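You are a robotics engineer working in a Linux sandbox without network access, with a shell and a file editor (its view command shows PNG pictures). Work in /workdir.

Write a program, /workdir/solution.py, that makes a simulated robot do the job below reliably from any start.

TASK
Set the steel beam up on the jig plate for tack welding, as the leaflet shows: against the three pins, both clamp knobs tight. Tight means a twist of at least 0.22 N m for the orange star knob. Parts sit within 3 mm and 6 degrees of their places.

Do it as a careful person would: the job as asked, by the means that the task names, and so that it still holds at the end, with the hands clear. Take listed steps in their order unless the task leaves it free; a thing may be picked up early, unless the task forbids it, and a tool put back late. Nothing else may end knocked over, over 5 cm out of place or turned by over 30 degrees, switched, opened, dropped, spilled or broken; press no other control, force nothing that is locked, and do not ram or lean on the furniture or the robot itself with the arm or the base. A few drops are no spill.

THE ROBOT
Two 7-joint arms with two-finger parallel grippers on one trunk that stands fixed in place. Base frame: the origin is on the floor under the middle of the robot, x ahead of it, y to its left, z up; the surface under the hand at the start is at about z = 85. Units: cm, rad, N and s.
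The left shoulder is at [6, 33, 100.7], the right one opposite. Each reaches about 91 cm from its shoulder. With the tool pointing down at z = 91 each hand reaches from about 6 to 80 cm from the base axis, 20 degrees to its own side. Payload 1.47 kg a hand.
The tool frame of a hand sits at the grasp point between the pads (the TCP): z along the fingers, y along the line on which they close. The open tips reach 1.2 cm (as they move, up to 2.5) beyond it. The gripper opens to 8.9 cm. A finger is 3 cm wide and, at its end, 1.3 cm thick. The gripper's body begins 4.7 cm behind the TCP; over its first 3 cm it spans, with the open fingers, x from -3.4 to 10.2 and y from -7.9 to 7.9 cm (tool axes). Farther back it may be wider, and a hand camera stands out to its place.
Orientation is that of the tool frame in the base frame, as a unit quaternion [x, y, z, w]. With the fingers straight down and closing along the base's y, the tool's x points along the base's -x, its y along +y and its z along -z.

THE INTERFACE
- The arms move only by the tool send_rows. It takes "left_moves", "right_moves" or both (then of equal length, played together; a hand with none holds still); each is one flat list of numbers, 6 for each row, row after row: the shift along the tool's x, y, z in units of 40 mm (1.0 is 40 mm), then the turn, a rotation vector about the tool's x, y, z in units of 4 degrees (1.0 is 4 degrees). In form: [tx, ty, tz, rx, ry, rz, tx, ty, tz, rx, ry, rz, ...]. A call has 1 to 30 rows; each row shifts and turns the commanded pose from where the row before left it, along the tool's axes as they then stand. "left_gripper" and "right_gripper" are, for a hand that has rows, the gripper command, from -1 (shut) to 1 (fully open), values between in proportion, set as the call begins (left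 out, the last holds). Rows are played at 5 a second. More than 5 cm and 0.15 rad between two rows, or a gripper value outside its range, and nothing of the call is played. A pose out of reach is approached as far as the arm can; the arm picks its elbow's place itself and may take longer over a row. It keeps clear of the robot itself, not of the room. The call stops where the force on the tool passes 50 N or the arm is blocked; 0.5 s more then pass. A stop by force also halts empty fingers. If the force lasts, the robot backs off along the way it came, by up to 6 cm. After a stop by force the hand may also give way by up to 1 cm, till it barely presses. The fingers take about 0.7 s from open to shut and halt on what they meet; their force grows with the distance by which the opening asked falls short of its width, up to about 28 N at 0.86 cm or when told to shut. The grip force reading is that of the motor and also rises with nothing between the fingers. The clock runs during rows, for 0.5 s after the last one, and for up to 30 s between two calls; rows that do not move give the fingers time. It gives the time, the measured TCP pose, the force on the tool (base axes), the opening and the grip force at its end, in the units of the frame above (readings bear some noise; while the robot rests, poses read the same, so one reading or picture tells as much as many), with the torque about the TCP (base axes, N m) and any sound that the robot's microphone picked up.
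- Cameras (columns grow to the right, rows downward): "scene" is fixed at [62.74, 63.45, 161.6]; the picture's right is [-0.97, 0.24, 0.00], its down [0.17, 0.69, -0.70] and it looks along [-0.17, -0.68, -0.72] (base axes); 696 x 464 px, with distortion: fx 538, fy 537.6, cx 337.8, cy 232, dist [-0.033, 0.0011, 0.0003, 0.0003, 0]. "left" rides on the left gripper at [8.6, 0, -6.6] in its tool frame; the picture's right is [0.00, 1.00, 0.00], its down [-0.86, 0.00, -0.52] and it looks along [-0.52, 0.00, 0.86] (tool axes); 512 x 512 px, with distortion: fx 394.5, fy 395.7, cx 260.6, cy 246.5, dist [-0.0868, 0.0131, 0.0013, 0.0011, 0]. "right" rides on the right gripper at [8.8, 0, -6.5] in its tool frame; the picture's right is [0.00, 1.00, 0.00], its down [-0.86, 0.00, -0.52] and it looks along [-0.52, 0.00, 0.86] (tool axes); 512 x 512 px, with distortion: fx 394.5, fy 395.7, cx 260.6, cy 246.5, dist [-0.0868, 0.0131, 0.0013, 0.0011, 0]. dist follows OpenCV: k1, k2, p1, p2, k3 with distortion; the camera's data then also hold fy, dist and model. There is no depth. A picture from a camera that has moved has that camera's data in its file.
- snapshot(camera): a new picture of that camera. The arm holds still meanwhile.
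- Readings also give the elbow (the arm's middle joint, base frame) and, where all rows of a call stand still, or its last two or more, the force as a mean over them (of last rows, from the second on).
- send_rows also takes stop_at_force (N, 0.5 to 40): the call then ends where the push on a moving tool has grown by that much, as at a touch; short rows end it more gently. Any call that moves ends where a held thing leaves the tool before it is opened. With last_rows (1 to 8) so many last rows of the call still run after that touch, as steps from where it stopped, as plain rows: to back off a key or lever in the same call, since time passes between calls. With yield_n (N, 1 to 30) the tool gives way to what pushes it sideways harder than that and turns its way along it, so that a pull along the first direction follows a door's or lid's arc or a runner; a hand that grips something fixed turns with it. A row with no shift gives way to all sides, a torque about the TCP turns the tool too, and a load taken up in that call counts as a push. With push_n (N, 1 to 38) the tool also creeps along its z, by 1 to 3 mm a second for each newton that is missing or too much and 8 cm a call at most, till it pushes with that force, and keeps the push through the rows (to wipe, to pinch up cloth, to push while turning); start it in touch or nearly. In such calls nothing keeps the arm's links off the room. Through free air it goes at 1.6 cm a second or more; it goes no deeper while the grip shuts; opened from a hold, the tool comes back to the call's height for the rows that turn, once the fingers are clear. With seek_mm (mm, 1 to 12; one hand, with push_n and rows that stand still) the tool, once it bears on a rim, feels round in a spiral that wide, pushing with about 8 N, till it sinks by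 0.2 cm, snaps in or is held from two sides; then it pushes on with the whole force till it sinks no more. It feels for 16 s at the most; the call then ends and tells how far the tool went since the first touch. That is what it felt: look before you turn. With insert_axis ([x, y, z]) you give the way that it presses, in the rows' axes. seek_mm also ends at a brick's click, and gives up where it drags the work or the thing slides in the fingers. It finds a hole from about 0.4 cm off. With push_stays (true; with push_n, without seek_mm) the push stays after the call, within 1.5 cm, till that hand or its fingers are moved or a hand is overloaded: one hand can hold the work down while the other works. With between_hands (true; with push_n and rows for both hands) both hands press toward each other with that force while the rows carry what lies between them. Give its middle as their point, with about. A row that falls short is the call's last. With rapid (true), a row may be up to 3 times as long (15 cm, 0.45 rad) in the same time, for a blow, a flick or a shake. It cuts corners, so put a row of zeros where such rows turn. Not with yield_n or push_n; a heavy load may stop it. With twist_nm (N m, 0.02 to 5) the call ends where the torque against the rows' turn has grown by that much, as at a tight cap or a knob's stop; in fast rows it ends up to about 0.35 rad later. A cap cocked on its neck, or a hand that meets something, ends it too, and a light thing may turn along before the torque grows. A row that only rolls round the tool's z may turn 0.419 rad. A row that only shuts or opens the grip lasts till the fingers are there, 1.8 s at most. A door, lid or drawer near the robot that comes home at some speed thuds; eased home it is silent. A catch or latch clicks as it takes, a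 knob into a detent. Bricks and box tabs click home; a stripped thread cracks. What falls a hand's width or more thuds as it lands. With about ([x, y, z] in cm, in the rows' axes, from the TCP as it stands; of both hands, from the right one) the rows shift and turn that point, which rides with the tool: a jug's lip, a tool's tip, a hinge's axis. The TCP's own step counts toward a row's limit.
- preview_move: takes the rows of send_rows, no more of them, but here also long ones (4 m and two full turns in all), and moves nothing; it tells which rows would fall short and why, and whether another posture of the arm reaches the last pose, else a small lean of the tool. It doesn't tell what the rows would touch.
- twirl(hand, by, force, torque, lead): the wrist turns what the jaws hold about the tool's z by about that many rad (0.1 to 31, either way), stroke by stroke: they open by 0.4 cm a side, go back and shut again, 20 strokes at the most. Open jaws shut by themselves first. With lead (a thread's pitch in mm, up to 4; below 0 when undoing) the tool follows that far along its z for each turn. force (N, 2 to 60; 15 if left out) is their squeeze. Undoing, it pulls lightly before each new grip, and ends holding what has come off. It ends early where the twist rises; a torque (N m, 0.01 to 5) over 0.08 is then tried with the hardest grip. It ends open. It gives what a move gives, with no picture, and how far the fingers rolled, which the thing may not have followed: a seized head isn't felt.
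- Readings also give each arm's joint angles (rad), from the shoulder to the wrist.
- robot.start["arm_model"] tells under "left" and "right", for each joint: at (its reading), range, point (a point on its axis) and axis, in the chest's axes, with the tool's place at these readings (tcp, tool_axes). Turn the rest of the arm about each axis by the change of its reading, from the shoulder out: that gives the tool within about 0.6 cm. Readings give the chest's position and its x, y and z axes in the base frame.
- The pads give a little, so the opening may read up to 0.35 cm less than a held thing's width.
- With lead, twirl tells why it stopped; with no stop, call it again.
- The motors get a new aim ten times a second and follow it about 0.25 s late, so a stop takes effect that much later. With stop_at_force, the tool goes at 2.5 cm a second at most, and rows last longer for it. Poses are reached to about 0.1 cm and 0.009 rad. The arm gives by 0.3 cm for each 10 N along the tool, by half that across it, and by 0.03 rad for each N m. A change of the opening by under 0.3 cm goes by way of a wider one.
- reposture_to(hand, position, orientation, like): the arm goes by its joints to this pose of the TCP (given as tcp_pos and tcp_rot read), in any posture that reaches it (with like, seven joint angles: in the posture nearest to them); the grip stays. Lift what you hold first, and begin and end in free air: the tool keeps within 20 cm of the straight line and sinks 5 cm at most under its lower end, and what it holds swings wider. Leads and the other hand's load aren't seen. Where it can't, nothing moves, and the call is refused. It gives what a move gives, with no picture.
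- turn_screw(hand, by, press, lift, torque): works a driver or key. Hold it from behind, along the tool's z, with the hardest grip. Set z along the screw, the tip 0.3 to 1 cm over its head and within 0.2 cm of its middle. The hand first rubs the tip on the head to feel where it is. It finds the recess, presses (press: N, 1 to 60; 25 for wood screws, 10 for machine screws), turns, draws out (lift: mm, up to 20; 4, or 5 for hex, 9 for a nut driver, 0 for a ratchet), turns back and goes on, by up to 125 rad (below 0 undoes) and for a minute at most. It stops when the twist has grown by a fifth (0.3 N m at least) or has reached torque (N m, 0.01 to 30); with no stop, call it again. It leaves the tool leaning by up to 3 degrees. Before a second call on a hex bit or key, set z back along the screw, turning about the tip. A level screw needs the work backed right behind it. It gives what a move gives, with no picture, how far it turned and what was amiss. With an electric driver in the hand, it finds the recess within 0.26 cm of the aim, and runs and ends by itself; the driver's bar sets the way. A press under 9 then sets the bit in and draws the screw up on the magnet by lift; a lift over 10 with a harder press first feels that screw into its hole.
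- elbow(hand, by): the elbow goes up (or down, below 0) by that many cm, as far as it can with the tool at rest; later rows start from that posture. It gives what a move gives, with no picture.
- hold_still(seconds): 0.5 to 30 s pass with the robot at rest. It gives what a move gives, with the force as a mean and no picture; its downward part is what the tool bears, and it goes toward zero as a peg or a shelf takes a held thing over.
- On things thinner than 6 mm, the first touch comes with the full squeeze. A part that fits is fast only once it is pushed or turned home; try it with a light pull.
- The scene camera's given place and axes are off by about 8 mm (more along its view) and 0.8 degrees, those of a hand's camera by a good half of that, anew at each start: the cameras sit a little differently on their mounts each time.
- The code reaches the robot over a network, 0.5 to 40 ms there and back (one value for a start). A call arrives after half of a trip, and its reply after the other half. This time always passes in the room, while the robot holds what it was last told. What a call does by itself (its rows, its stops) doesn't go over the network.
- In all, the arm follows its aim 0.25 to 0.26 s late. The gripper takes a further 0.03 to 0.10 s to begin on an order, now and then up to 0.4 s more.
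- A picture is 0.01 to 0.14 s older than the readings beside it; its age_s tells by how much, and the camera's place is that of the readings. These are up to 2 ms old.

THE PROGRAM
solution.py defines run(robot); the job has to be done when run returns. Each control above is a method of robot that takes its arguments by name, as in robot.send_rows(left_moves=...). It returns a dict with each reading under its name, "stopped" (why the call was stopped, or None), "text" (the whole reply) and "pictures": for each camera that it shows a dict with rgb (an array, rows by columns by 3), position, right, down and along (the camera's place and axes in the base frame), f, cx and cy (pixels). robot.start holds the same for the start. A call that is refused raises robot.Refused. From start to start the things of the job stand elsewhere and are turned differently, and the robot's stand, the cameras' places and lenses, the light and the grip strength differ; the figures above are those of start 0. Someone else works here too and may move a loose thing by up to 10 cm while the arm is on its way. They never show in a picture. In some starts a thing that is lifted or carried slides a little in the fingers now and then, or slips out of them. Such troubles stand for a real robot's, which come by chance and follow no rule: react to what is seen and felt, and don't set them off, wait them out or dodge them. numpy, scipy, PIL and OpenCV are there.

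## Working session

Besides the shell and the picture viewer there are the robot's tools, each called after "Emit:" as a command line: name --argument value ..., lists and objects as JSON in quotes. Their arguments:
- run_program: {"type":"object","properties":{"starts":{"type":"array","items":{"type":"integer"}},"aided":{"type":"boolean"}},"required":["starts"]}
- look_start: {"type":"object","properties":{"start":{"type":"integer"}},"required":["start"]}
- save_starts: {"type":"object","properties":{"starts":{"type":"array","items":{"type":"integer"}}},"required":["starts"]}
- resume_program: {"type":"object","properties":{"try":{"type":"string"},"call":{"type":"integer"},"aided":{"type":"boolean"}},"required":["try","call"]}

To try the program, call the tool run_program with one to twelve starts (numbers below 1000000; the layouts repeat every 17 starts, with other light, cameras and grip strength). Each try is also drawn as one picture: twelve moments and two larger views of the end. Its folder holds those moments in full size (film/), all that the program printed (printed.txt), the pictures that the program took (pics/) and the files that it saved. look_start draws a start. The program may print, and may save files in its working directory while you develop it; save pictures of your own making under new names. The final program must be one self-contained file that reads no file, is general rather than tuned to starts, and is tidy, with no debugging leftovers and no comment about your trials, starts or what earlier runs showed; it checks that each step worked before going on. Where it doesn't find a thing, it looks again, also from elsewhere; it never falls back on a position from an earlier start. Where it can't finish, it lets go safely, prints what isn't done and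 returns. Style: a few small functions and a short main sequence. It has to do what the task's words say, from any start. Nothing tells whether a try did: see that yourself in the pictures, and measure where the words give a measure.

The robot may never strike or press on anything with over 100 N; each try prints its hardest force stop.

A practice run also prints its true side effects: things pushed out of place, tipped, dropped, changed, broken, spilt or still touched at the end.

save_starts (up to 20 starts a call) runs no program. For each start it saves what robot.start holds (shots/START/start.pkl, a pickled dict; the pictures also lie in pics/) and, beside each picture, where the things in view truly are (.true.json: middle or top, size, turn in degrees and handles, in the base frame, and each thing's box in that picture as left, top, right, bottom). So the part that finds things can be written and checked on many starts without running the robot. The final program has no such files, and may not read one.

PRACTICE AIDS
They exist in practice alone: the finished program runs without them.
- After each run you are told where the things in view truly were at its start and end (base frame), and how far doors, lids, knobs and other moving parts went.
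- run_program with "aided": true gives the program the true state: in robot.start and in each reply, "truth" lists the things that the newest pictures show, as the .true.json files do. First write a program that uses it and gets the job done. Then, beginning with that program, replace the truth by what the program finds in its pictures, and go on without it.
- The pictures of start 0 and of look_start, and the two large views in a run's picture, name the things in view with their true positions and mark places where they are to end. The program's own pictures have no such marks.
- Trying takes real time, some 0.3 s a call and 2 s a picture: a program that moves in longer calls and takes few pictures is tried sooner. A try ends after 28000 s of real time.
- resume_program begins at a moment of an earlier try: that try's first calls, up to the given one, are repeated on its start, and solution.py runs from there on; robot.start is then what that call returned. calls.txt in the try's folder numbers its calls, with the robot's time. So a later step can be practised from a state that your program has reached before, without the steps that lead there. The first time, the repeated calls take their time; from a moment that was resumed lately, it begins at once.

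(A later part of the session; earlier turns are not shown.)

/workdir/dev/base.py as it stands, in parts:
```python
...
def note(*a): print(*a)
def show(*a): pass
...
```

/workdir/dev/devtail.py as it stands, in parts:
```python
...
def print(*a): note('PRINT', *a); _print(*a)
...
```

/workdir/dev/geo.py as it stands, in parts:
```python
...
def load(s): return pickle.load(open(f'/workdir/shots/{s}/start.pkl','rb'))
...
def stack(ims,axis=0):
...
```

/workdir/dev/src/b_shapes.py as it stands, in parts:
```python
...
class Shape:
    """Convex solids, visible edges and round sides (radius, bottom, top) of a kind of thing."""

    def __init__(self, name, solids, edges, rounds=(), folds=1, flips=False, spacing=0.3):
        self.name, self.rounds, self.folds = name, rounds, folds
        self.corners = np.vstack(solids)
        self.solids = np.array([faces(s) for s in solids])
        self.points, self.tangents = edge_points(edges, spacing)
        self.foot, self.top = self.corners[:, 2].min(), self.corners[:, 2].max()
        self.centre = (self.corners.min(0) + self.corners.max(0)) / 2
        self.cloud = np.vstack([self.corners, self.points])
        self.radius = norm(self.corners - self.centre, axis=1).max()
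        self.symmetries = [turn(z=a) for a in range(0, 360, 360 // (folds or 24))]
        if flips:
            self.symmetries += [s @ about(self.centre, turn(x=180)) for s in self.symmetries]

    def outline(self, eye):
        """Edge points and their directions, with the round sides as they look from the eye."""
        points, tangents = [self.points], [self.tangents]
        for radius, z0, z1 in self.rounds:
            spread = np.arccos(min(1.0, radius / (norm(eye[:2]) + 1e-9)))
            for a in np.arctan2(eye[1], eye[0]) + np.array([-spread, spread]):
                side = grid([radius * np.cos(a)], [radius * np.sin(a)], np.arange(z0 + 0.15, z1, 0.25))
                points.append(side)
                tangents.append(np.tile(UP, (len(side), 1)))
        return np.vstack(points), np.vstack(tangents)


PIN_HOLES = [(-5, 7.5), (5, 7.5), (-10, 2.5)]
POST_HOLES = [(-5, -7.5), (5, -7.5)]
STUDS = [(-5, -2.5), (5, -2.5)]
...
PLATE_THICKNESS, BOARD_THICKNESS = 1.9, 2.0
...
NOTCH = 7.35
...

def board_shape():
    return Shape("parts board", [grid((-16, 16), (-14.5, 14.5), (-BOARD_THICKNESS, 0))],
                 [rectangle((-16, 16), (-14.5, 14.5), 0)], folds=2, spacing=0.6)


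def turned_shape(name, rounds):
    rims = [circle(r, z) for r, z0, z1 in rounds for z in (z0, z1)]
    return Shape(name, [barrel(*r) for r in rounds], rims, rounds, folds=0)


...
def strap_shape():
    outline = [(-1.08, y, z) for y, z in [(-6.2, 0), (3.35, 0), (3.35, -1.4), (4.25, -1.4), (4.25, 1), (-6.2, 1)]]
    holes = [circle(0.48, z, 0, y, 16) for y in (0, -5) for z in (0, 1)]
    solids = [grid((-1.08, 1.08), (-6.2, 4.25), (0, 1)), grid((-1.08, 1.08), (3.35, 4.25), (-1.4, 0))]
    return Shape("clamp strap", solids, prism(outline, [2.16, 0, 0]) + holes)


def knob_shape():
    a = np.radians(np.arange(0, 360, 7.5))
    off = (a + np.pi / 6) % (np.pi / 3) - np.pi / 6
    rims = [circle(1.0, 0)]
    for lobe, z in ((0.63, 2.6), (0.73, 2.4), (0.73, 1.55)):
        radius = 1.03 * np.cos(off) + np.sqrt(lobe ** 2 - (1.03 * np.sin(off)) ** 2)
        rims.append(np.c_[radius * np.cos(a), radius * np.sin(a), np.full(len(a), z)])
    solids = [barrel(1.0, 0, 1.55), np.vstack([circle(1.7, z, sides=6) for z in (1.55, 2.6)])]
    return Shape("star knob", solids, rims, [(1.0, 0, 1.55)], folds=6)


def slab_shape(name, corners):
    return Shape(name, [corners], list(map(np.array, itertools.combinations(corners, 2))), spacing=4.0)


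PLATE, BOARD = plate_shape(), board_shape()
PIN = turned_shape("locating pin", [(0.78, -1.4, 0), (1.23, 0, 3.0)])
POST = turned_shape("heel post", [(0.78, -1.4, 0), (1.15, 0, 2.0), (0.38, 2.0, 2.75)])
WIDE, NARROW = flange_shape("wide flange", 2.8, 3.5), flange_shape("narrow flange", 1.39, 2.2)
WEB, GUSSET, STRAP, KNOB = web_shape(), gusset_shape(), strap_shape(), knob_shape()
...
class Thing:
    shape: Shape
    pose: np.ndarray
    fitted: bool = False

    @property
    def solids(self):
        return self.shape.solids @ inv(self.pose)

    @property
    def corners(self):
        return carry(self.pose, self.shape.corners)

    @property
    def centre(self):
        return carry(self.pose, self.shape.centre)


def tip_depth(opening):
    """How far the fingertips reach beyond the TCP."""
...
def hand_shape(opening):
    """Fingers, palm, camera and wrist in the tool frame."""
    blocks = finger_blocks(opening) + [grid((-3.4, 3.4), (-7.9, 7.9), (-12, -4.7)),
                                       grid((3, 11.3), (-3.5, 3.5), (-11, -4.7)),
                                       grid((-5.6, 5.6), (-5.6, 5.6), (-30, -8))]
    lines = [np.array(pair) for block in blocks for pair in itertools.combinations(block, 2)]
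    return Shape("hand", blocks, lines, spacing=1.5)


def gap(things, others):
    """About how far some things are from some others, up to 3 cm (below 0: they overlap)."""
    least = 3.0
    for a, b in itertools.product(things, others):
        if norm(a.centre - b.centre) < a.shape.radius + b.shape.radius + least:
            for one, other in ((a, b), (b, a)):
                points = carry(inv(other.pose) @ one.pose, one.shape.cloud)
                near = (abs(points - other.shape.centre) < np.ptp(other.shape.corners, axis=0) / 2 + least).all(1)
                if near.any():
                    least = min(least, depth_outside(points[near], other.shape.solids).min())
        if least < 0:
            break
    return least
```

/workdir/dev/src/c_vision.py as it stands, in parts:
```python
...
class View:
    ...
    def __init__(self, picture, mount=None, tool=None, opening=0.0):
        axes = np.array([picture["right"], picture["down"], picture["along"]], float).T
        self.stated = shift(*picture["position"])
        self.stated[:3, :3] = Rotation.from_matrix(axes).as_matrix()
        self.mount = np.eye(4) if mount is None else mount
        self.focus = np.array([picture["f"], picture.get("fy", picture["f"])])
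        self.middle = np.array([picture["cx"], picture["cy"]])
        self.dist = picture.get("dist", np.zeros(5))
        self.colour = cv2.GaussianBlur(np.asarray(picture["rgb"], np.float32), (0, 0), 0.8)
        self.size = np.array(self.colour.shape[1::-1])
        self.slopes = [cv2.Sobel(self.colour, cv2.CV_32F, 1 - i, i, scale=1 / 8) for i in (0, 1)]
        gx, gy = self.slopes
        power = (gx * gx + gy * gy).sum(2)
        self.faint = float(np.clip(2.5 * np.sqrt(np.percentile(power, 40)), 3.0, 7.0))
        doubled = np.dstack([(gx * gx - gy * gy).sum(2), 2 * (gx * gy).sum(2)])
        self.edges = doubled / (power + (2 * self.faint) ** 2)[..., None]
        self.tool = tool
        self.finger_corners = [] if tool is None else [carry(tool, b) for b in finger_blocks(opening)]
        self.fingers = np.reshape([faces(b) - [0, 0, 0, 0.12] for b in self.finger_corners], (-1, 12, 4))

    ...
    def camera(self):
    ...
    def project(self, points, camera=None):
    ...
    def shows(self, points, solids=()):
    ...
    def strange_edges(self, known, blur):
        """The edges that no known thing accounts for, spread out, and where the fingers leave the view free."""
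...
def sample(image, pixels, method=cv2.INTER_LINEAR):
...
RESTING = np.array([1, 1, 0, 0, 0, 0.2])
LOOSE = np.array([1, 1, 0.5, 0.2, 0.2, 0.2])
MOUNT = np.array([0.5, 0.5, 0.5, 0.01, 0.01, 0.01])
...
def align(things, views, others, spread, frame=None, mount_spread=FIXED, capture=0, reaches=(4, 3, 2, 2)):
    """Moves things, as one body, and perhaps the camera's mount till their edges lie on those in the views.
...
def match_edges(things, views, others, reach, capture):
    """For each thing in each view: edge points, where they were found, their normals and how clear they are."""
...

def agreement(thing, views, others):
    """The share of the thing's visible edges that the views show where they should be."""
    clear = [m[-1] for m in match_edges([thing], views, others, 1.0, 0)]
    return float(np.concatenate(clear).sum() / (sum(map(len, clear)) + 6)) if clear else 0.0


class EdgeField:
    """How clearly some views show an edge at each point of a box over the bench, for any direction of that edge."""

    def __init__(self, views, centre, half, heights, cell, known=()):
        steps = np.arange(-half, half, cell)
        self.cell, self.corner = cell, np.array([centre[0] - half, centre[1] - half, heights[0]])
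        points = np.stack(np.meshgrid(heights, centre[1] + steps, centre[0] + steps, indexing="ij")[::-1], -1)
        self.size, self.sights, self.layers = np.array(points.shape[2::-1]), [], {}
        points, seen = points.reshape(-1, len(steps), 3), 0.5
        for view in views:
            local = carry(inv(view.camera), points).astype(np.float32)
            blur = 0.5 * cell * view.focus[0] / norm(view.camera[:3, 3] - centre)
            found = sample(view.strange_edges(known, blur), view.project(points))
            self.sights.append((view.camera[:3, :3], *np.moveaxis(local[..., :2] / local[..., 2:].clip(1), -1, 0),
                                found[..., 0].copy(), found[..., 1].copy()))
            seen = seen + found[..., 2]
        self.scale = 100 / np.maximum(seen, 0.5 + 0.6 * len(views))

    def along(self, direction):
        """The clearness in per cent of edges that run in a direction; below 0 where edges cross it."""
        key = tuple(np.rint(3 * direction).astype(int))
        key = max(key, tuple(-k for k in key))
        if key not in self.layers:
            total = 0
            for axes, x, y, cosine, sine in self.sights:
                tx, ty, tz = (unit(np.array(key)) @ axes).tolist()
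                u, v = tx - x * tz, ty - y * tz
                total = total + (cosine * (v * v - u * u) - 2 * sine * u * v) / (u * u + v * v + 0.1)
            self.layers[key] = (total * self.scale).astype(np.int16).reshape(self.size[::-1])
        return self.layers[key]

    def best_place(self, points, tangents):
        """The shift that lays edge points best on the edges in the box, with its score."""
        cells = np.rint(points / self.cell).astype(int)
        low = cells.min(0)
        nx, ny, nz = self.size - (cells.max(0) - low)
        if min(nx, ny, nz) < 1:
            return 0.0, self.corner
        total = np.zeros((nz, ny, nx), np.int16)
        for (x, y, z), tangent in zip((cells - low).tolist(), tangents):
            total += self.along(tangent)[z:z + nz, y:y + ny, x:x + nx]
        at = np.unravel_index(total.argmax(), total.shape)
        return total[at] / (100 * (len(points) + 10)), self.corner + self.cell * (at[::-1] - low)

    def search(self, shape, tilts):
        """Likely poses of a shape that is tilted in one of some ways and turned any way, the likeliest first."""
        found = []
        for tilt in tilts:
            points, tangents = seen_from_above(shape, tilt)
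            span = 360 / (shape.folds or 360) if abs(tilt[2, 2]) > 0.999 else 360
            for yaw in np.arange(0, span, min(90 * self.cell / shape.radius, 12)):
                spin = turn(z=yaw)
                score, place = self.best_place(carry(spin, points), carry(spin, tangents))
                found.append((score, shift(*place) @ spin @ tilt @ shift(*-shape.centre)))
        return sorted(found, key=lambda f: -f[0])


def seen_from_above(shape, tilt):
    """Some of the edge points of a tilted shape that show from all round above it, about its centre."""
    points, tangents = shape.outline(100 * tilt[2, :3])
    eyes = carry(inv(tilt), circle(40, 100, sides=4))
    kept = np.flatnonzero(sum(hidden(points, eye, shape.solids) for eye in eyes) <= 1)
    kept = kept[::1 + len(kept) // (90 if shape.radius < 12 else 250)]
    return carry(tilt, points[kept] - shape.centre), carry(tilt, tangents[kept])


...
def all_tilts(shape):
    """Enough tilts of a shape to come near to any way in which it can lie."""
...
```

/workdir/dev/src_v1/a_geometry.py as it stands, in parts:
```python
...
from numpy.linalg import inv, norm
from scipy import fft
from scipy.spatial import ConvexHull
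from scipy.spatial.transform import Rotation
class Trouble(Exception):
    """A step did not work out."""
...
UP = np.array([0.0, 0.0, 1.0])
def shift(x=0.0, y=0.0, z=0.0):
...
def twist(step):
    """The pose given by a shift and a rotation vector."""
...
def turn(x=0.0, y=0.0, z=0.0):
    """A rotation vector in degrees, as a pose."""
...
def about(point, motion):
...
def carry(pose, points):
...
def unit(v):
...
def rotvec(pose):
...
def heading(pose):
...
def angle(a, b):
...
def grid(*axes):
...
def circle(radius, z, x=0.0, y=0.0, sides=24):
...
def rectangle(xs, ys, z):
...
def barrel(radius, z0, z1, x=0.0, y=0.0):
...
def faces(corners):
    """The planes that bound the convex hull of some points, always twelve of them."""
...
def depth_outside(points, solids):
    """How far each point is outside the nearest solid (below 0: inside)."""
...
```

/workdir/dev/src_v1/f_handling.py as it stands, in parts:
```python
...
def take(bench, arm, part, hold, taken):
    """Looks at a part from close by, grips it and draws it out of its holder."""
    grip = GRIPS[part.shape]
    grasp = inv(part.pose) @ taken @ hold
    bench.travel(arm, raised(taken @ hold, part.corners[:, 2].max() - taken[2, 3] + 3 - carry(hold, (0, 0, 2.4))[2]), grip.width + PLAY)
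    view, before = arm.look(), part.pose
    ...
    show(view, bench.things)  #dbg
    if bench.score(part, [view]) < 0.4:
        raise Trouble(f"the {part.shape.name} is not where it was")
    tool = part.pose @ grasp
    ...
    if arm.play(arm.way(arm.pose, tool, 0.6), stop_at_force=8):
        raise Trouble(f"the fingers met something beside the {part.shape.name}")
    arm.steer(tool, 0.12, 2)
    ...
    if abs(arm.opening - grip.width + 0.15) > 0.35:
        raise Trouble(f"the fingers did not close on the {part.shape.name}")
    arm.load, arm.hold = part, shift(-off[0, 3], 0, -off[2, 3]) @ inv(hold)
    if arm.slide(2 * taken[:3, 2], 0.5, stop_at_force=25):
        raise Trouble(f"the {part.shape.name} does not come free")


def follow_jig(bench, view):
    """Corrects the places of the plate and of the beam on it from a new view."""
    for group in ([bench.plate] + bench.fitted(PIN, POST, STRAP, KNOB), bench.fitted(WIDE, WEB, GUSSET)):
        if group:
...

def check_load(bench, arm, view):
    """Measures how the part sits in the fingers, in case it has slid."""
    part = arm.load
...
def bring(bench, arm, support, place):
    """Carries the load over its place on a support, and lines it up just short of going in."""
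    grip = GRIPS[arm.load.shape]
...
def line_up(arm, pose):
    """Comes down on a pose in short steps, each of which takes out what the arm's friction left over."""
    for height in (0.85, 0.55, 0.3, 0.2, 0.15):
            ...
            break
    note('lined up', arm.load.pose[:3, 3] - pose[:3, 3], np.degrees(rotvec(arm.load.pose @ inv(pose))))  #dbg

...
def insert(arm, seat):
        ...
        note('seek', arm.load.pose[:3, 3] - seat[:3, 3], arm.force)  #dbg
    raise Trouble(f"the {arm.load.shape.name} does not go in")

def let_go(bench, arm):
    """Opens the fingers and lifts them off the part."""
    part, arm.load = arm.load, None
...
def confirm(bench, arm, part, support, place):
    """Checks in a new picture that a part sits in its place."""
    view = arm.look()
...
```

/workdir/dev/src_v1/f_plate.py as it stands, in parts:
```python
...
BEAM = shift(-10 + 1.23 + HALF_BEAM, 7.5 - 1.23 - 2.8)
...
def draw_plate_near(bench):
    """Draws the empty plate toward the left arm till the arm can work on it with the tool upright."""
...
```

View /workdir/pics/a.png

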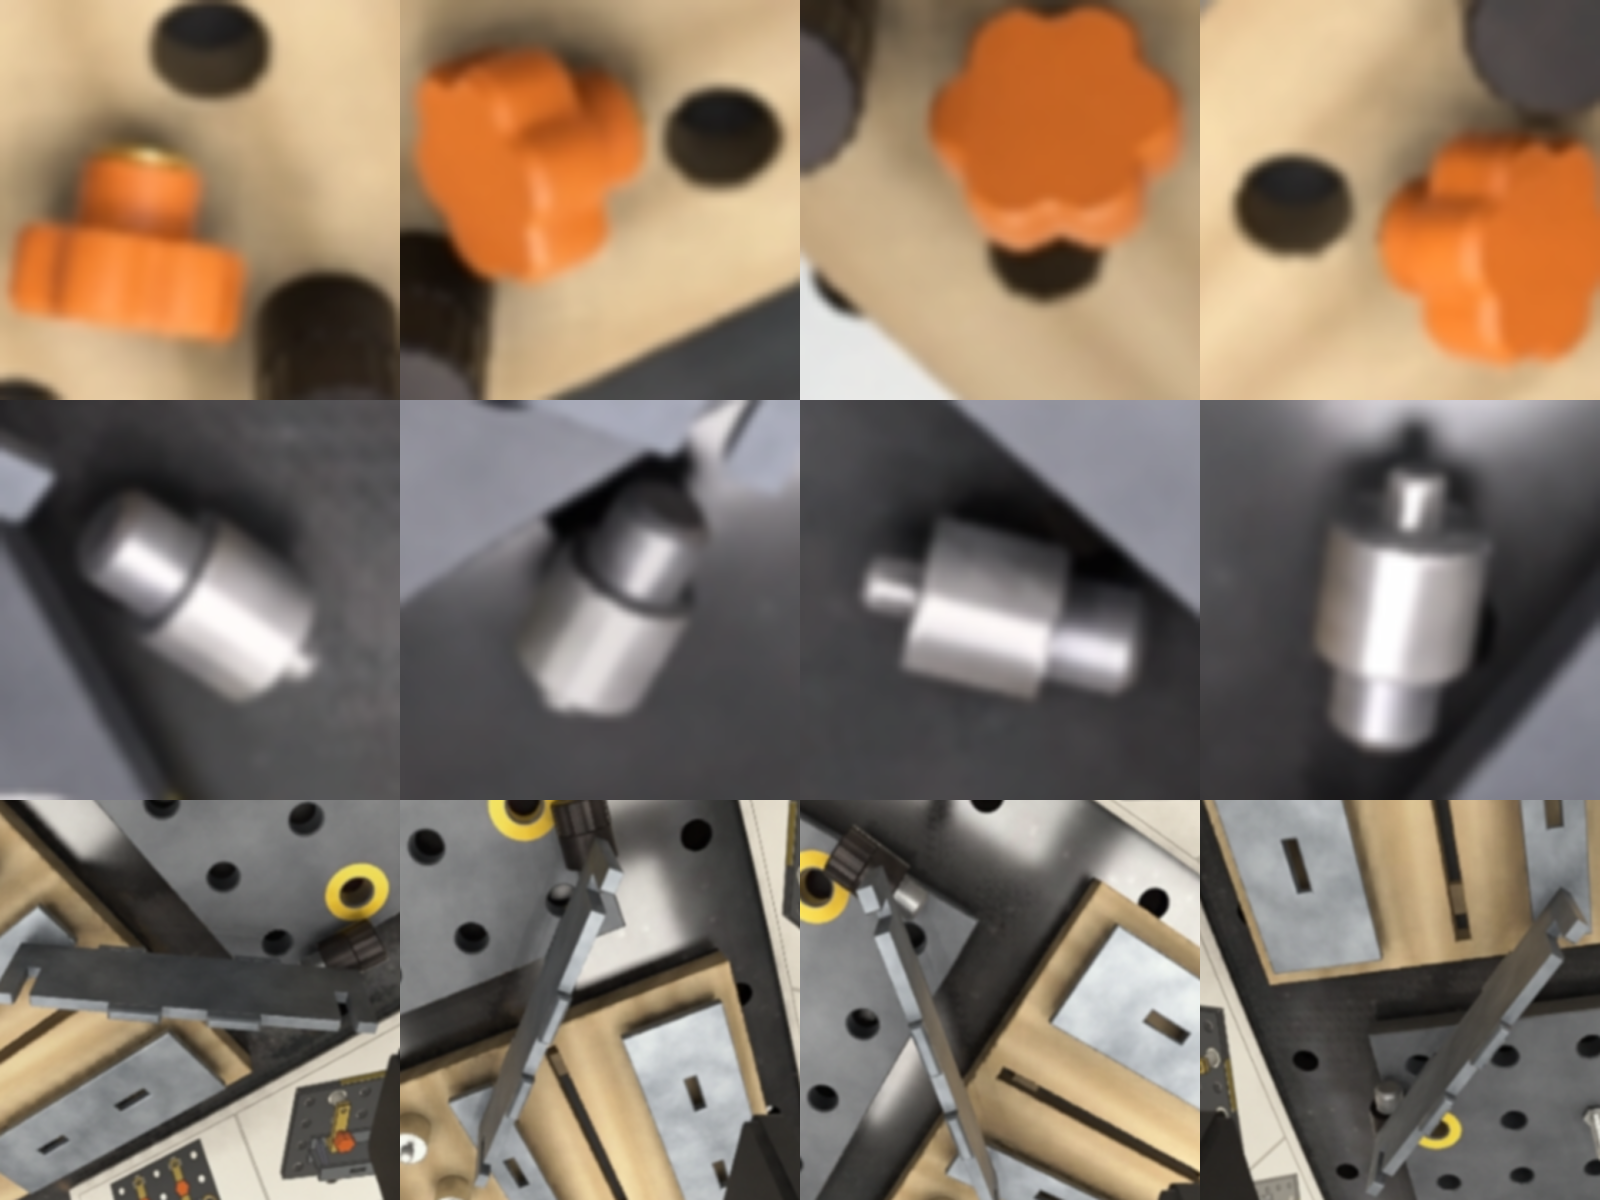

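```bash
cd /workdir/dev; python - <<'EOF'
s=open('src/b_shapes.py').read()
s=s.replace('''    """Convex solids, visible edges and round sides (radius, bottom, top) of a kind of thing."""

    def __init__(self, name, solids, edges, rounds=(), folds=1, flips=False, spacing=0.3):
        self.name, self.rounds, self.folds = name, rounds, folds
        self.corners = np.vstack(solids)
        self.solids = np.array([faces(s) for s in solids])
''','''    """Convex blocks, visible edges and round sides (radius, bottom, top) of a kind of thing."""

    def __init__(self, name, blocks, edges, rounds=(), folds=1, flips=False, spacing=0.3):
        self.name, self.blocks, self.rounds, self.folds = name, blocks, rounds, folds
        self.corners = np.vstack(blocks)
        self.solids = np.array([faces(b) for b in blocks])
''')
s=s.replace('''        self.foot, self.top = self.corners[:, 2].min(), self.corners[:, 2].max()
''','')
s=s.replace('''        self.symmetries = [turn(z=a) for a in range(0, 360, 360 // (folds or 24))]
        if flips:
            self.symmetries += [s @ about(self.centre, turn(x=180)) for s in self.symmetries]
''','''        self.symmetries = np.array([turn(z=yaw) @ about(self.centre, turn(x=flip))
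                                    for flip in (0, 180)[:1 + flips] for yaw in range(0, 360, 360 // (folds or 24))])
''')
i,j=s.index('def board_shape'),s.index('def turned_shape')
s=s[:i]+'''def board_shape():
    rails = [grid((x - 0.4, x + 0.4), ys, (0, 0.9)) for x in (-12.6, 0.55) for ys in ((8.1, 12.9), (-2.2, -0.2))]
    props = [grid((x - 0.9, x + 0.9), (-4.5, -3.6), (0, 1.4)) for x in (7.5, 12.5)]
    return Shape("parts board", [grid((-16, 16), (-14.5, 14.5), (-BOARD_THICKNESS, 0))] + rails + props,
                 [rectangle((-16, 16), (-14.5, 14.5), 0)], folds=2, spacing=0.6)


'''+s[j:]
i,j=s.index('def knob_shape'),s.index('def slab_shape')
s=s[:i]+'''def knob_shape():
    a = np.radians(np.arange(0, 360, 7.5))
    off = (a + np.pi / 6) % (np.pi / 3) - np.pi / 6
    rims = [circle(0.88, 0)]
    for lobe, z in ((0.67, 2.58), (0.7, 1.25)):
        radius = 1.03 * np.cos(off) + np.sqrt(lobe ** 2 - (1.03 * np.sin(off)) ** 2)
        rims.append(np.c_[radius * np.cos(a), radius * np.sin(a), np.full(len(a), z)])
    blocks = [barrel(0.88, 0, 1.25), np.vstack([circle(1.7, z, sides=6) for z in (1.25, 2.6)])]
    return Shape("star knob", blocks, rims, [(0.88, 0, 1.25)], folds=6)


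'''+s[j:]
s=s.replace('''    solids = [grid((-1.08, 1.08), (-6.2''','''    blocks = [grid((-1.08, 1.08), (-6.2''').replace('Shape("clamp strap", solids,','Shape("clamp strap", blocks,')
s=s.replace('''    return Shape(name, [corners], list(map(np.array, itertools.combinations(corners, 2))), spacing=4.0)''','''    return Shape(name, [corners], [corners], spacing=5.0)''')
s=s.replace('''    @property
    def centre(self):''','''    @property
    def cloud(self):
        return carry(self.pose, self.shape.cloud)

    @property
    def centre(self):''')
s=s.replace('return Shape("hand", blocks, lines, spacing=1.5)','return Shape("hand", blocks, lines, spacing=1.2)')
s=s[:s.index('def gap(')]+'''def gap(one, other):
    """About how far two things are apart (below 0: they overlap)."""
    return min(depth_outside(a.cloud, b.solids).min() for a, b in ((one, other), (other, one)))


class Relief:
    """How high some things stand, as a map of the room before the robot."""
    CELL, CORNER, SIZE = 0.2, np.array([0, -70]), np.array([600, 750])

    def __init__(self, things):
        self.maps = {0: np.zeros(self.SIZE[::-1], np.float32)}
        for thing in things:
            for block, planes in zip(thing.shape.blocks, thing.solids):
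                self.add(carry(thing.pose, block), planes[planes[:, 2] > 0.05])

    def cells(self, points):
        return np.rint((points[..., :2] - self.CORNER) / self.CELL).astype(np.int32)

    def add(self, corners, roofs):
        covered = cv2.fillConvexPoly(np.zeros(self.SIZE[::-1], np.uint8), cv2.convexHull(self.cells(corners)), 1)
        rows, columns = np.nonzero(covered)
        places = np.c_[columns, rows] * self.CELL + self.CORNER
        tops = (-(places @ roofs[:, :2].T + roofs[:, 3]) / roofs[:, 2]).min(1).clip(max=corners[:, 2].max())
        self.maps[0][rows, columns] = np.maximum(self.maps[0][rows, columns], tops)

    def depths(self, points, margin=0):
        """How far each point is below the highest thing within a margin round it."""
        if margin not in self.maps:
            disc = cv2.getStructuringElement(cv2.MORPH_ELLIPSE, (2 * round(margin / self.CELL) + 1,) * 2)
            self.maps[margin] = cv2.dilate(self.maps[0], disc)
        cells = self.cells(points).clip(0, self.SIZE - 1)
        return self.maps[margin][cells[..., 1], cells[..., 0]] - points[..., 2]
'''
open('src/b_shapes.py','w').write(s)

s=open('src/c_vision.py').read()
s=s.replace('''        self.tool = tool
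''','''        self.tool = tool  #dbg
''')
s=s.replace('''def agreement(thing, views, others):
    """The share of the thing's visible edges that the views show where they should be."""
    clear = [m[-1] for m in match_edges([thing], views, others, 1.0, 0)]''','''def agreement(things, views, others):
    """The share of the things' visible edges that the views show where they should be."""
    clear = [m[-1] for m in match_edges(things, views, others, 1.0, 0)]''')
i,j=s.index('class EdgeField:'),s.index('def seen_from_above')
s=s[:i]+'''class EdgeField:
    """How clearly some views show an edge at each point of a box over the bench, for any direction of that edge."""

    def __init__(self, views, centre, half, heights, cell, known=(), relief=None):
        steps = np.arange(-half, half, cell)
        self.cell, self.corner = cell, np.array([centre[0] - half, centre[1] - half, heights[0]])
        self.size, self.sights, self.layers = np.array([len(steps), len(steps), len(heights)]), [], {}
        points = np.stack(np.meshgrid(heights, centre[1] + steps, centre[0] + steps, indexing="ij")[::-1], -1)
        points, seen = points.reshape(-1, len(steps), 3), 0
        for view in views:
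            local = carry(inv(view.camera), points).astype(np.float32)
            blur = 0.45 * cell * view.focus[0] / norm(view.camera[:3, 3] - centre)
            cosine, sine, free = cv2.split(sample(view.strange_edges(known, blur), view.project(points)))
            self.sights.append((view.camera[:3, :3], *cv2.split(local[..., :2] / local[..., 2:].clip(1)), cosine, sine))
            seen = seen + free
        self.scale = 100 / (0.5 + np.maximum(seen, 0.6 * len(views)))
        if relief:
            self.scale *= relief.depths(points) < 0

    def along(self, way):
        """The clearness in per cent of edges that run along a vector of whole numbers; below 0 where edges cross it."""
        way = max(tuple(way), tuple(-w for w in way))
        if way not in self.layers:
            total = 0
            for axes, x, y, cosine, sine in self.sights:
                tx, ty, tz = (unit(np.array(way)) @ axes).tolist()
                u, v = tx - x * tz, ty - y * tz
                total = total + (cosine * (v * v - u * u) - 2 * sine * u * v) / (u * u + v * v + 0.1)
            self.layers[way] = (total * self.scale).astype(np.int16).reshape(self.size[::-1])
        return self.layers[way]

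    def best_place(self, points, tangents):
        """The shift that lays edge points best on the edges in the box, with its score."""
        cells = np.rint(points / self.cell).astype(int)
        low = cells.min(0)
        nx, ny, nz = (self.size - (cells.max(0) - low)).tolist()
        if min(nx, ny, nz) < 1:
            return 0.0, self.corner
        total = np.zeros((nz, ny, nx), np.int16)
        for (x, y, z), way in zip((cells - low).tolist(), np.rint(3 * tangents).astype(int).tolist()):
            total += self.along(way)[z:z + nz, y:y + ny, x:x + nx]
        at = np.unravel_index(total.argmax(), total.shape)
        return total[at] / (100 * (len(points) + 10)), self.corner + self.cell * (at[::-1] - low)

    def search(self, shape, tilts=(np.eye(4),), count=1):
        """The likeliest poses, with their scores, of a shape that is tilted in one of some ways and turned any way."""
        found, distinct = [], []
        for tilt in tilts:
            points, tangents = seen_from_above(shape, tilt)
            span = 360 / (shape.folds or 360) if abs(tilt[2, 2]) > 0.999 else 360
            for yaw in np.arange(0, span, min(90 * self.cell / shape.radius, 12)):
                spin = turn(z=yaw)
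                score, place = self.best_place(carry(spin, points), carry(spin, tangents))
                found.append((score, shift(*place) @ spin @ tilt))
        for score, pose in sorted(found, key=lambda f: -f[0]):
            if all(mismatch(shape, pose, other) > 1 for _, other in distinct):
                distinct.append((score, pose))
            if len(distinct) == count:
                break
        return distinct


'''+s[j:]
s=s.replace('''that show from all round above it, about its centre."""''','''that show from all round above it."""''').replace('carry(tilt, points[kept] - shape.centre)','carry(tilt, points[kept])')
open('src/c_vision.py','w').write(s)

s=open('src/b_shapes.py').read()
s=s.replace('''class Relief:''','''def mismatch(shape, pose, other):
    """How far the farthest corner of a shape moves from one pose to another, whichever way round it is taken."""
    change = inv(pose) @ other @ shape.symmetries - np.eye(4)
    return norm(change[:, :3, :3] @ shape.corners.T + change[:, :3, 3:], axis=1).max(1).min()


class Relief:''')
open('src/b_shapes.py','w').write(s)
s=open('src/a_geometry.py').read()
s=s.replace('from scipy import fft\n','')
open('src/a_geometry.py','w').write(s)
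EOF
cat > src/d_arm.py <<'EOF'
# ---------------------------------------------------------------- the arms

DOWN = turn(x=180)
HAND, CRANK, STRETCH = 24.68, 7.6, 64.87
CAMERA_SLANT = np.radians(31)
CAMERA_AT = np.array([8.7, 0, -6.55])


def raised(pose, height):
    return shift(z=height) @ pose


def moved(pose, offset):
    return shift(*offset) @ pose


def eased(count):
    """Shares of a way, for about that many rows at full speed, that start and end gently."""
    pace = np.r_[0.45, np.ones(max(int(np.ceil(count - 0.9)), 0)), 0.45]
    return np.cumsum(pace) / pace.sum()


def rows_through(start, poses):
    """The rows that take the tool from a pose through some others."""
    rows = []
    for before, pose in zip([start, *poses], poses):
        step = inv(before) @ pose
        count = int(max(norm(step[:3, 3]) / 4.9, norm(rotvec(step)) / 0.148)) + 1
        part = twist([0, 0, 0, *rotvec(step) / count])[:3, :3]
        rows += [np.r_[step[:3, 3] @ np.linalg.matrix_power(part, i) / 4, rotvec(step) / np.radians(4)] / count
                 for i in range(count)]
    return rows


class Arm:
    """One arm with its gripper, its camera and what it holds."""

    def __init__(self, robot, side):
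        self.robot, self.side = robot, side
        self.shoulder = np.add(robot.start["chest position"], robot.start["arm_model"][side]["point"][0])
        self.outward = np.sign(self.shoulder[1])
        self.mount = np.eye(4)
        self.load = self.hold = None
        self.read(robot.start)

    def read(self, reply):
        self.pose = shift(*reply[self.side + "_tcp_pos"])
        self.pose[:3, :3] = Rotation.from_quat(reply[self.side + "_tcp_rot"]).as_matrix()
        self.opening = reply[self.side + "_gripper_width"]
        self.force = np.array(reply[self.side + "_force"])  #dbg
        if self.load:
            self.load.pose = self.pose @ inv(self.hold.tool)
        return reply

    @property
    def hand(self):
        return Thing(hand_shape(round(self.opening, 1)), self.pose)

    def spare_reach(self, tool):
        """How much farther the arm could stretch at this pose (or at each of many)."""
        axis = tool[..., :3, 2]
        wrist = tool[..., :3, 3] - HAND * axis - self.shoulder
        return STRETCH - np.hypot((wrist * axis).sum(-1), norm(np.cross(wrist, axis), axis=-1) - CRANK)

    def bearing(self, position):
        back = self.shoulder - position
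        return np.degrees(np.arctan2(back[..., 1], back[..., 0]))

    def roll(self, tool):
        """The hand's turn about its axis. The wrist cannot pass 0, where the camera is toward the shoulder."""
        x = tool[..., :2, 0] + tool[..., :2, 2] * tool[..., 2:3, 0] / (1.0001 - tool[..., 2:3, 2])
        return (np.degrees(np.arctan2(x[..., 1], x[..., 0])) - self.bearing(tool[..., :3, 3])) % 360

    def split(self, tool):
        """A pose as position, lean and roll."""
        lean = unit(np.cross(-UP, tool[:3, 2])) * angle(-UP, tool[:3, 2])
        return np.r_[tool[:3, 3], lean[:2], self.roll(tool)]

    def join(self, q):
        return shift(*q[:3]) @ turn(*q[3:5]) @ turn(z=q[5] + self.bearing(q[:3])) @ DOWN

    def within_reach(self, tool, pivot=None):
        """The pose, leaning outward as far as the arm needs."""
        if pivot is None:
            pivot = (tool @ inv(self.hold.tool))[:3, 3] if self.load else carry(tool, 2 * UP)
        lean = about(pivot, turn(*0.5 * unit(np.cross(pivot - self.shoulder, UP))))
        for _ in range(90):
            if self.spare_reach(tool) > 0.4:
                break
            tool = lean @ tool
        return tool

    def viewpoint(self, target, distance, roll):
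        """The pose from which the camera looks at a point."""
        tool = self.join(np.r_[target, 0, 0, roll])
        aimed_at = CAMERA_AT + distance * np.array([-np.sin(CAMERA_SLANT), 0, np.cos(CAMERA_SLANT)])
        return self.within_reach(tool @ shift(*-aimed_at), target)

    def way(self, start, goal, step):
        """Poses from one to another, a row apart."""
        a, b = self.split(start), self.split(goal)
        swing = norm([*(b - a)[3:5], b[5] + self.bearing(b[:3]) - a[5] - self.bearing(a[:3])
                      - 360 * round((self.bearing(b[:3]) - self.bearing(a[:3])) / 360)])
        return [self.join(a + (b - a) * s) for s in eased(max(norm(b[:3] - a[:3]) / step, swing / 7.5))]

    def play(self, poses, opening=None, **options):
        """Moves through the poses; tells why it stopped, if it did."""
        rows = rows_through(self.pose, poses)
        if opening is not None:
            options[self.side + "_gripper"] = float(np.clip(opening / 4.45 - 1, -1, 1))
        for first in range(0, len(rows), 30):
            options[self.side + "_moves"] = np.ravel(rows[first:first + 30]).tolist()
            stopped = self.read(self.robot.send_rows(**options))["stopped"]
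            if self.load and self.opening < self.hold.width - 0.45:
                raise Trouble(f"the {self.load.shape.name} slipped from the fingers")
            if stopped:
                return stopped
        return None

    def go(self, goal, step, **options):
        """Moves straight to a pose, by so much per row, leaning on the way if it must."""
        return self.play([self.within_reach(p) for p in self.way(self.pose, goal, step)], **options)

    def slide(self, offset, step=2.0, **options):
        """Shifts the tool by so much per row."""
        count = max(1, int(np.ceil(norm(offset) / step)))
        return self.play([moved(self.pose, offset * (i + 1) / count) for i in range(count)], **options)

    def set_opening(self, opening):
        self.play([self.pose], opening)

    def look(self):
        picture = self.robot.snapshot(camera=self.side)["pictures"][self.side]
        return View(picture, self.mount, self.pose, self.opening)
EOF
cat > src/e_bench.py <<'EOF'
# ---------------------------------------------------------------- what stands where on the bench

HOLDERS = {
    PIN: [shift(x, -11.5) for x in (-13, -7.4, -1.8)],
    POST: [shift(x, -6) for x in (-13, -7.4)],
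    WIDE: [shift(-6, 10.5, 0.9)],
    WEB: [shift(-6, 3.7, -1)],
    NARROW: [shift(-6, -1.2, 0.9)],
    GUSSET: [shift(x, 10, -1.6) for x in (7.5, 12.5)],
    STRAP: [shift(x, -0.5, 1.4) for x in (7.5, 12.5)],
    KNOB: [shift(x, -11.2) for x in (5.4, 12.2)],
}
BENCH_HEIGHT = 85
SURE = 0.47


class Bench:
    """The two arms and all that they know of the things before them."""

    def __init__(self, robot):
        self.robot = robot
        self.arms = self.left, self.right = Arm(robot, "left"), Arm(robot, "right")
        self.plate = self.board = None
        self.parts, self.scenery = [], []
        self.dice, self.failures = np.random.default_rng(0), 0

    @property
    def things(self):
        return [t for t in (self.plate, self.board, *self.parts) if t]

    def fitted(self, *shapes):
        return [p for p in self.parts if p.fitted and p.shape in shapes]

    def loose(self):
        return [p for p in self.parts if not p.fitted]

    def missing(self):
        return [s for s, holders in HOLDERS.items() if sum(p.shape is s for p in self.parts) < len(holders)]

    def relief(self, spared=None, more=()):
        return Relief(t for t in (*self.things, *self.scenery, *more) if t is not spared)

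    def score(self, things, views):
        return agreement(things, views, self.things)

    def travel(self, arm, goal, opening=None):
        """Takes the hand to a pose, over the things in the way."""
        relief = self.relief(arm.load, [other.hand for other in self.arms if other is not arm])
        cloud = np.vstack([arm.hand.shape.cloud, hand_shape(round(opening or arm.opening, 1)).cloud]
                          + ([carry(inv(arm.hold.tool), arm.load.shape.cloud)] if arm.load else []))
        step = 2.0 if arm.load else 4.0
        poses = [arm.pose] + arm.way(arm.pose, goal, step)
        for _ in range(2):
            lift = np.array([relief.depths(carry(p, cloud), 1.2).max() + 1.2 for p in poses]).clip(0)
            apart = abs(np.subtract.outer(*[np.arange(len(poses))] * 2))
            lift = (lift - 0.6 * step * (apart - 1).clip(0)).max(1)
            poses = [arm.within_reach(raised(p, z)) for p, z in zip(poses, lift)]
        goal = arm.within_reach(goal)
        ends = [arm.way(a, b, step) if norm(a - b) > 0.3 else [b] for a, b in ((arm.pose, poses[0]), (poses[-1], goal))]
        note('travel', len(poses), max(p[2, 3] for p in poses))  #dbg
        stopped = arm.play([arm.within_reach(p) for p in ends[0] + poses[1:] + ends[1]], opening)
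        if stopped or norm((arm.pose - goal)[:3, 3]) > 1.5:
            raise Trouble(f"the {arm.side} hand did not get where it was going")

    def park(self, arm):
        """Draws a hand back, high over its own side of the bench."""
        self.travel(arm, arm.join(np.r_[arm.shoulder + [20, 14 * arm.outward, 14], 0, 0, np.clip(arm.roll(arm.pose), 60, 300)]))

    def views_of(self, target, distance, rolls=None):
        """Pictures of a point from the left hand, one for each roll, the nearest roll first."""
        arm, views = self.left, []
        now = np.clip(arm.roll(arm.pose), 60, 300)
        rolls = sorted(rolls or [now], reverse=bool(now > 180))
        for roll in rolls:
            tool = arm.viewpoint(target, distance, roll)
            lift = self.relief().depths(carry(tool, hand_shape(8.9).cloud), 1.2).max() + 1.5
            self.travel(arm, raised(tool, max(lift, 0)), 8.9)
            views.append(arm.look())
        return views


def sighting(bench, shape, view, centre, half):
    """The likeliest pose of the plate or the board in a square of the bench, with its score."""
    known = [bench.plate] if shape is BOARD else []
    field = EdgeField([view], centre, half, [centre[2]], max(0.25, half / 160), known, Relief(known))
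    return field.search(shape)[0]


def sightings(bench, shape, level):
    """Where a big thing seems to be in the first pictures, the likeliest first; then in new views."""
    ahead, pictures = np.array([60, 5, level]), bench.robot.start["pictures"].values()
    for _, pose in sorted((sighting(bench, shape, View(p), ahead, 56) for p in pictures), key=lambda found: -found[0]):
        yield pose
    for x, y in ((60, 20), (50, -10), (55, 40)):
        yield sighting(bench, shape, bench.views_of(np.array([x, y, level]), 45)[0], ahead, 56)[1]


def find_big(bench, shape, level, distance):
    """Finds the plate or the board, and gives it with close views of it from three sides."""
    for pose in sightings(bench, shape, level):
        if not 25 < norm(pose[:2, 3] - bench.left.shoulder[:2]) < 85:
            continue
        first, *others = (80, 180, 280)[::1 if bench.left.roll(bench.left.pose) < 200 else -1]
        close = bench.views_of(pose[:3, 3], distance, [first])
        thing = Thing(shape, sighting(bench, shape, close[0], pose[:3, 3], 34)[1])
        align([thing], close, [], np.array([1, 1, 0.5, 0.02, 0.02, 0.1]), reaches=(6, 4, 3, 2))
        note('find_big', shape.name, thing.pose[:3, 3], heading(thing.pose), agreement([thing], close, []))  #dbg
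        if agreement([thing], close, []) > SURE:
            thing.pose = shift(*thing.pose[:2, 3], level) @ turn(z=heading(thing.pose))
            return thing, close + bench.views_of(thing.pose[:3, 3], distance, others)
    raise Trouble(f"the {shape.name} is not to be seen")


def calibrate(bench, views):
    """Fits the plate's place and the way the camera sits on the hand to views of the plate's rings."""
    for capture in (24, 8, 0):
        align([bench.plate], views, bench.things, RESTING, mount_spread=MOUNT, capture=capture)
    note('calibrate', bench.plate.pose[:3, 3], heading(bench.plate.pose), views[0].mount[:3, 3], 100 * rotvec(views[0].mount), [bench.score([bench.plate], [v]) for v in views])  #dbg
    if min(bench.score([bench.plate], [view]) for view in views) < 0.6:
        raise Trouble("the views of the jig plate do not agree")


def feel_plate(bench):
    """Touches the plate's face, to know its height."""
    arm = bench.left
    spots = carry(bench.plate.pose, [(0, -5, 0), (0, 0, 0), (0, 5, 0), (-7.5, 5, 0), (7.5, 5, 0)])
    spot = min(spots, key=lambda p: norm(p - arm.shoulder))
    tool = arm.within_reach(arm.join(np.r_[spot + 5 * UP, 0, 0, np.clip(arm.roll(arm.pose), 60, 300)]))
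    bench.travel(arm, raised(tool, 3), 0)
    arm.go(raised(tool, -0.5), 2)
    touched = arm.slide(-4 * UP, 0.25, stop_at_force=3)
    height = arm.hand.corners[:, 2].min()
    note('feel', height, arm.force, arm.split(arm.pose))  #dbg
    arm.slide(5 * UP)
    if not touched or abs(height - bench.plate.pose[2, 3]) > 1.5:
        raise Trouble("the jig plate is not to be felt")
    bench.plate.pose[2, 3] = height


def line_beside(board, field, distances, span):
    """The nearest long straight edge on the bench that runs along the board, as its y in the board's frame."""
    layer = field.along(np.rint(3 * board[:3, 0]).astype(int).tolist())[0].astype(np.float32)
    places = carry(board, grid(span, distances, [0]))[:, :2].reshape(len(span), -1, 2)
    score = sample(layer, (places - field.corner[:2]) / field.cell).mean(0)
    note('line', distances[score.argmax()], score.max(), distances[np.argmax(score > 0.6 * score.max())])  #dbg
    return distances[np.argmax(score > 0.6 * score.max())] if score.max() > 12 else distances[0]


def find_scenery(bench, views):
    """The bench top up to its near edge, and the leaflet, which leans back behind the board."""
    board = raised(bench.board.pose, -BOARD_THICKNESS)
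    if board[:2, 1] @ board[:2, 3] < 0:
        board = board @ turn(z=180)
    field = EdgeField(views, (bench.board.centre + bench.plate.centre) / 2, 45, [board[2, 3]], 0.2)
    beside = np.linspace(0, carry(inv(board), bench.plate.centre)[0], 60)
    near = line_beside(board, field, -np.arange(17, 35, 0.1), beside)
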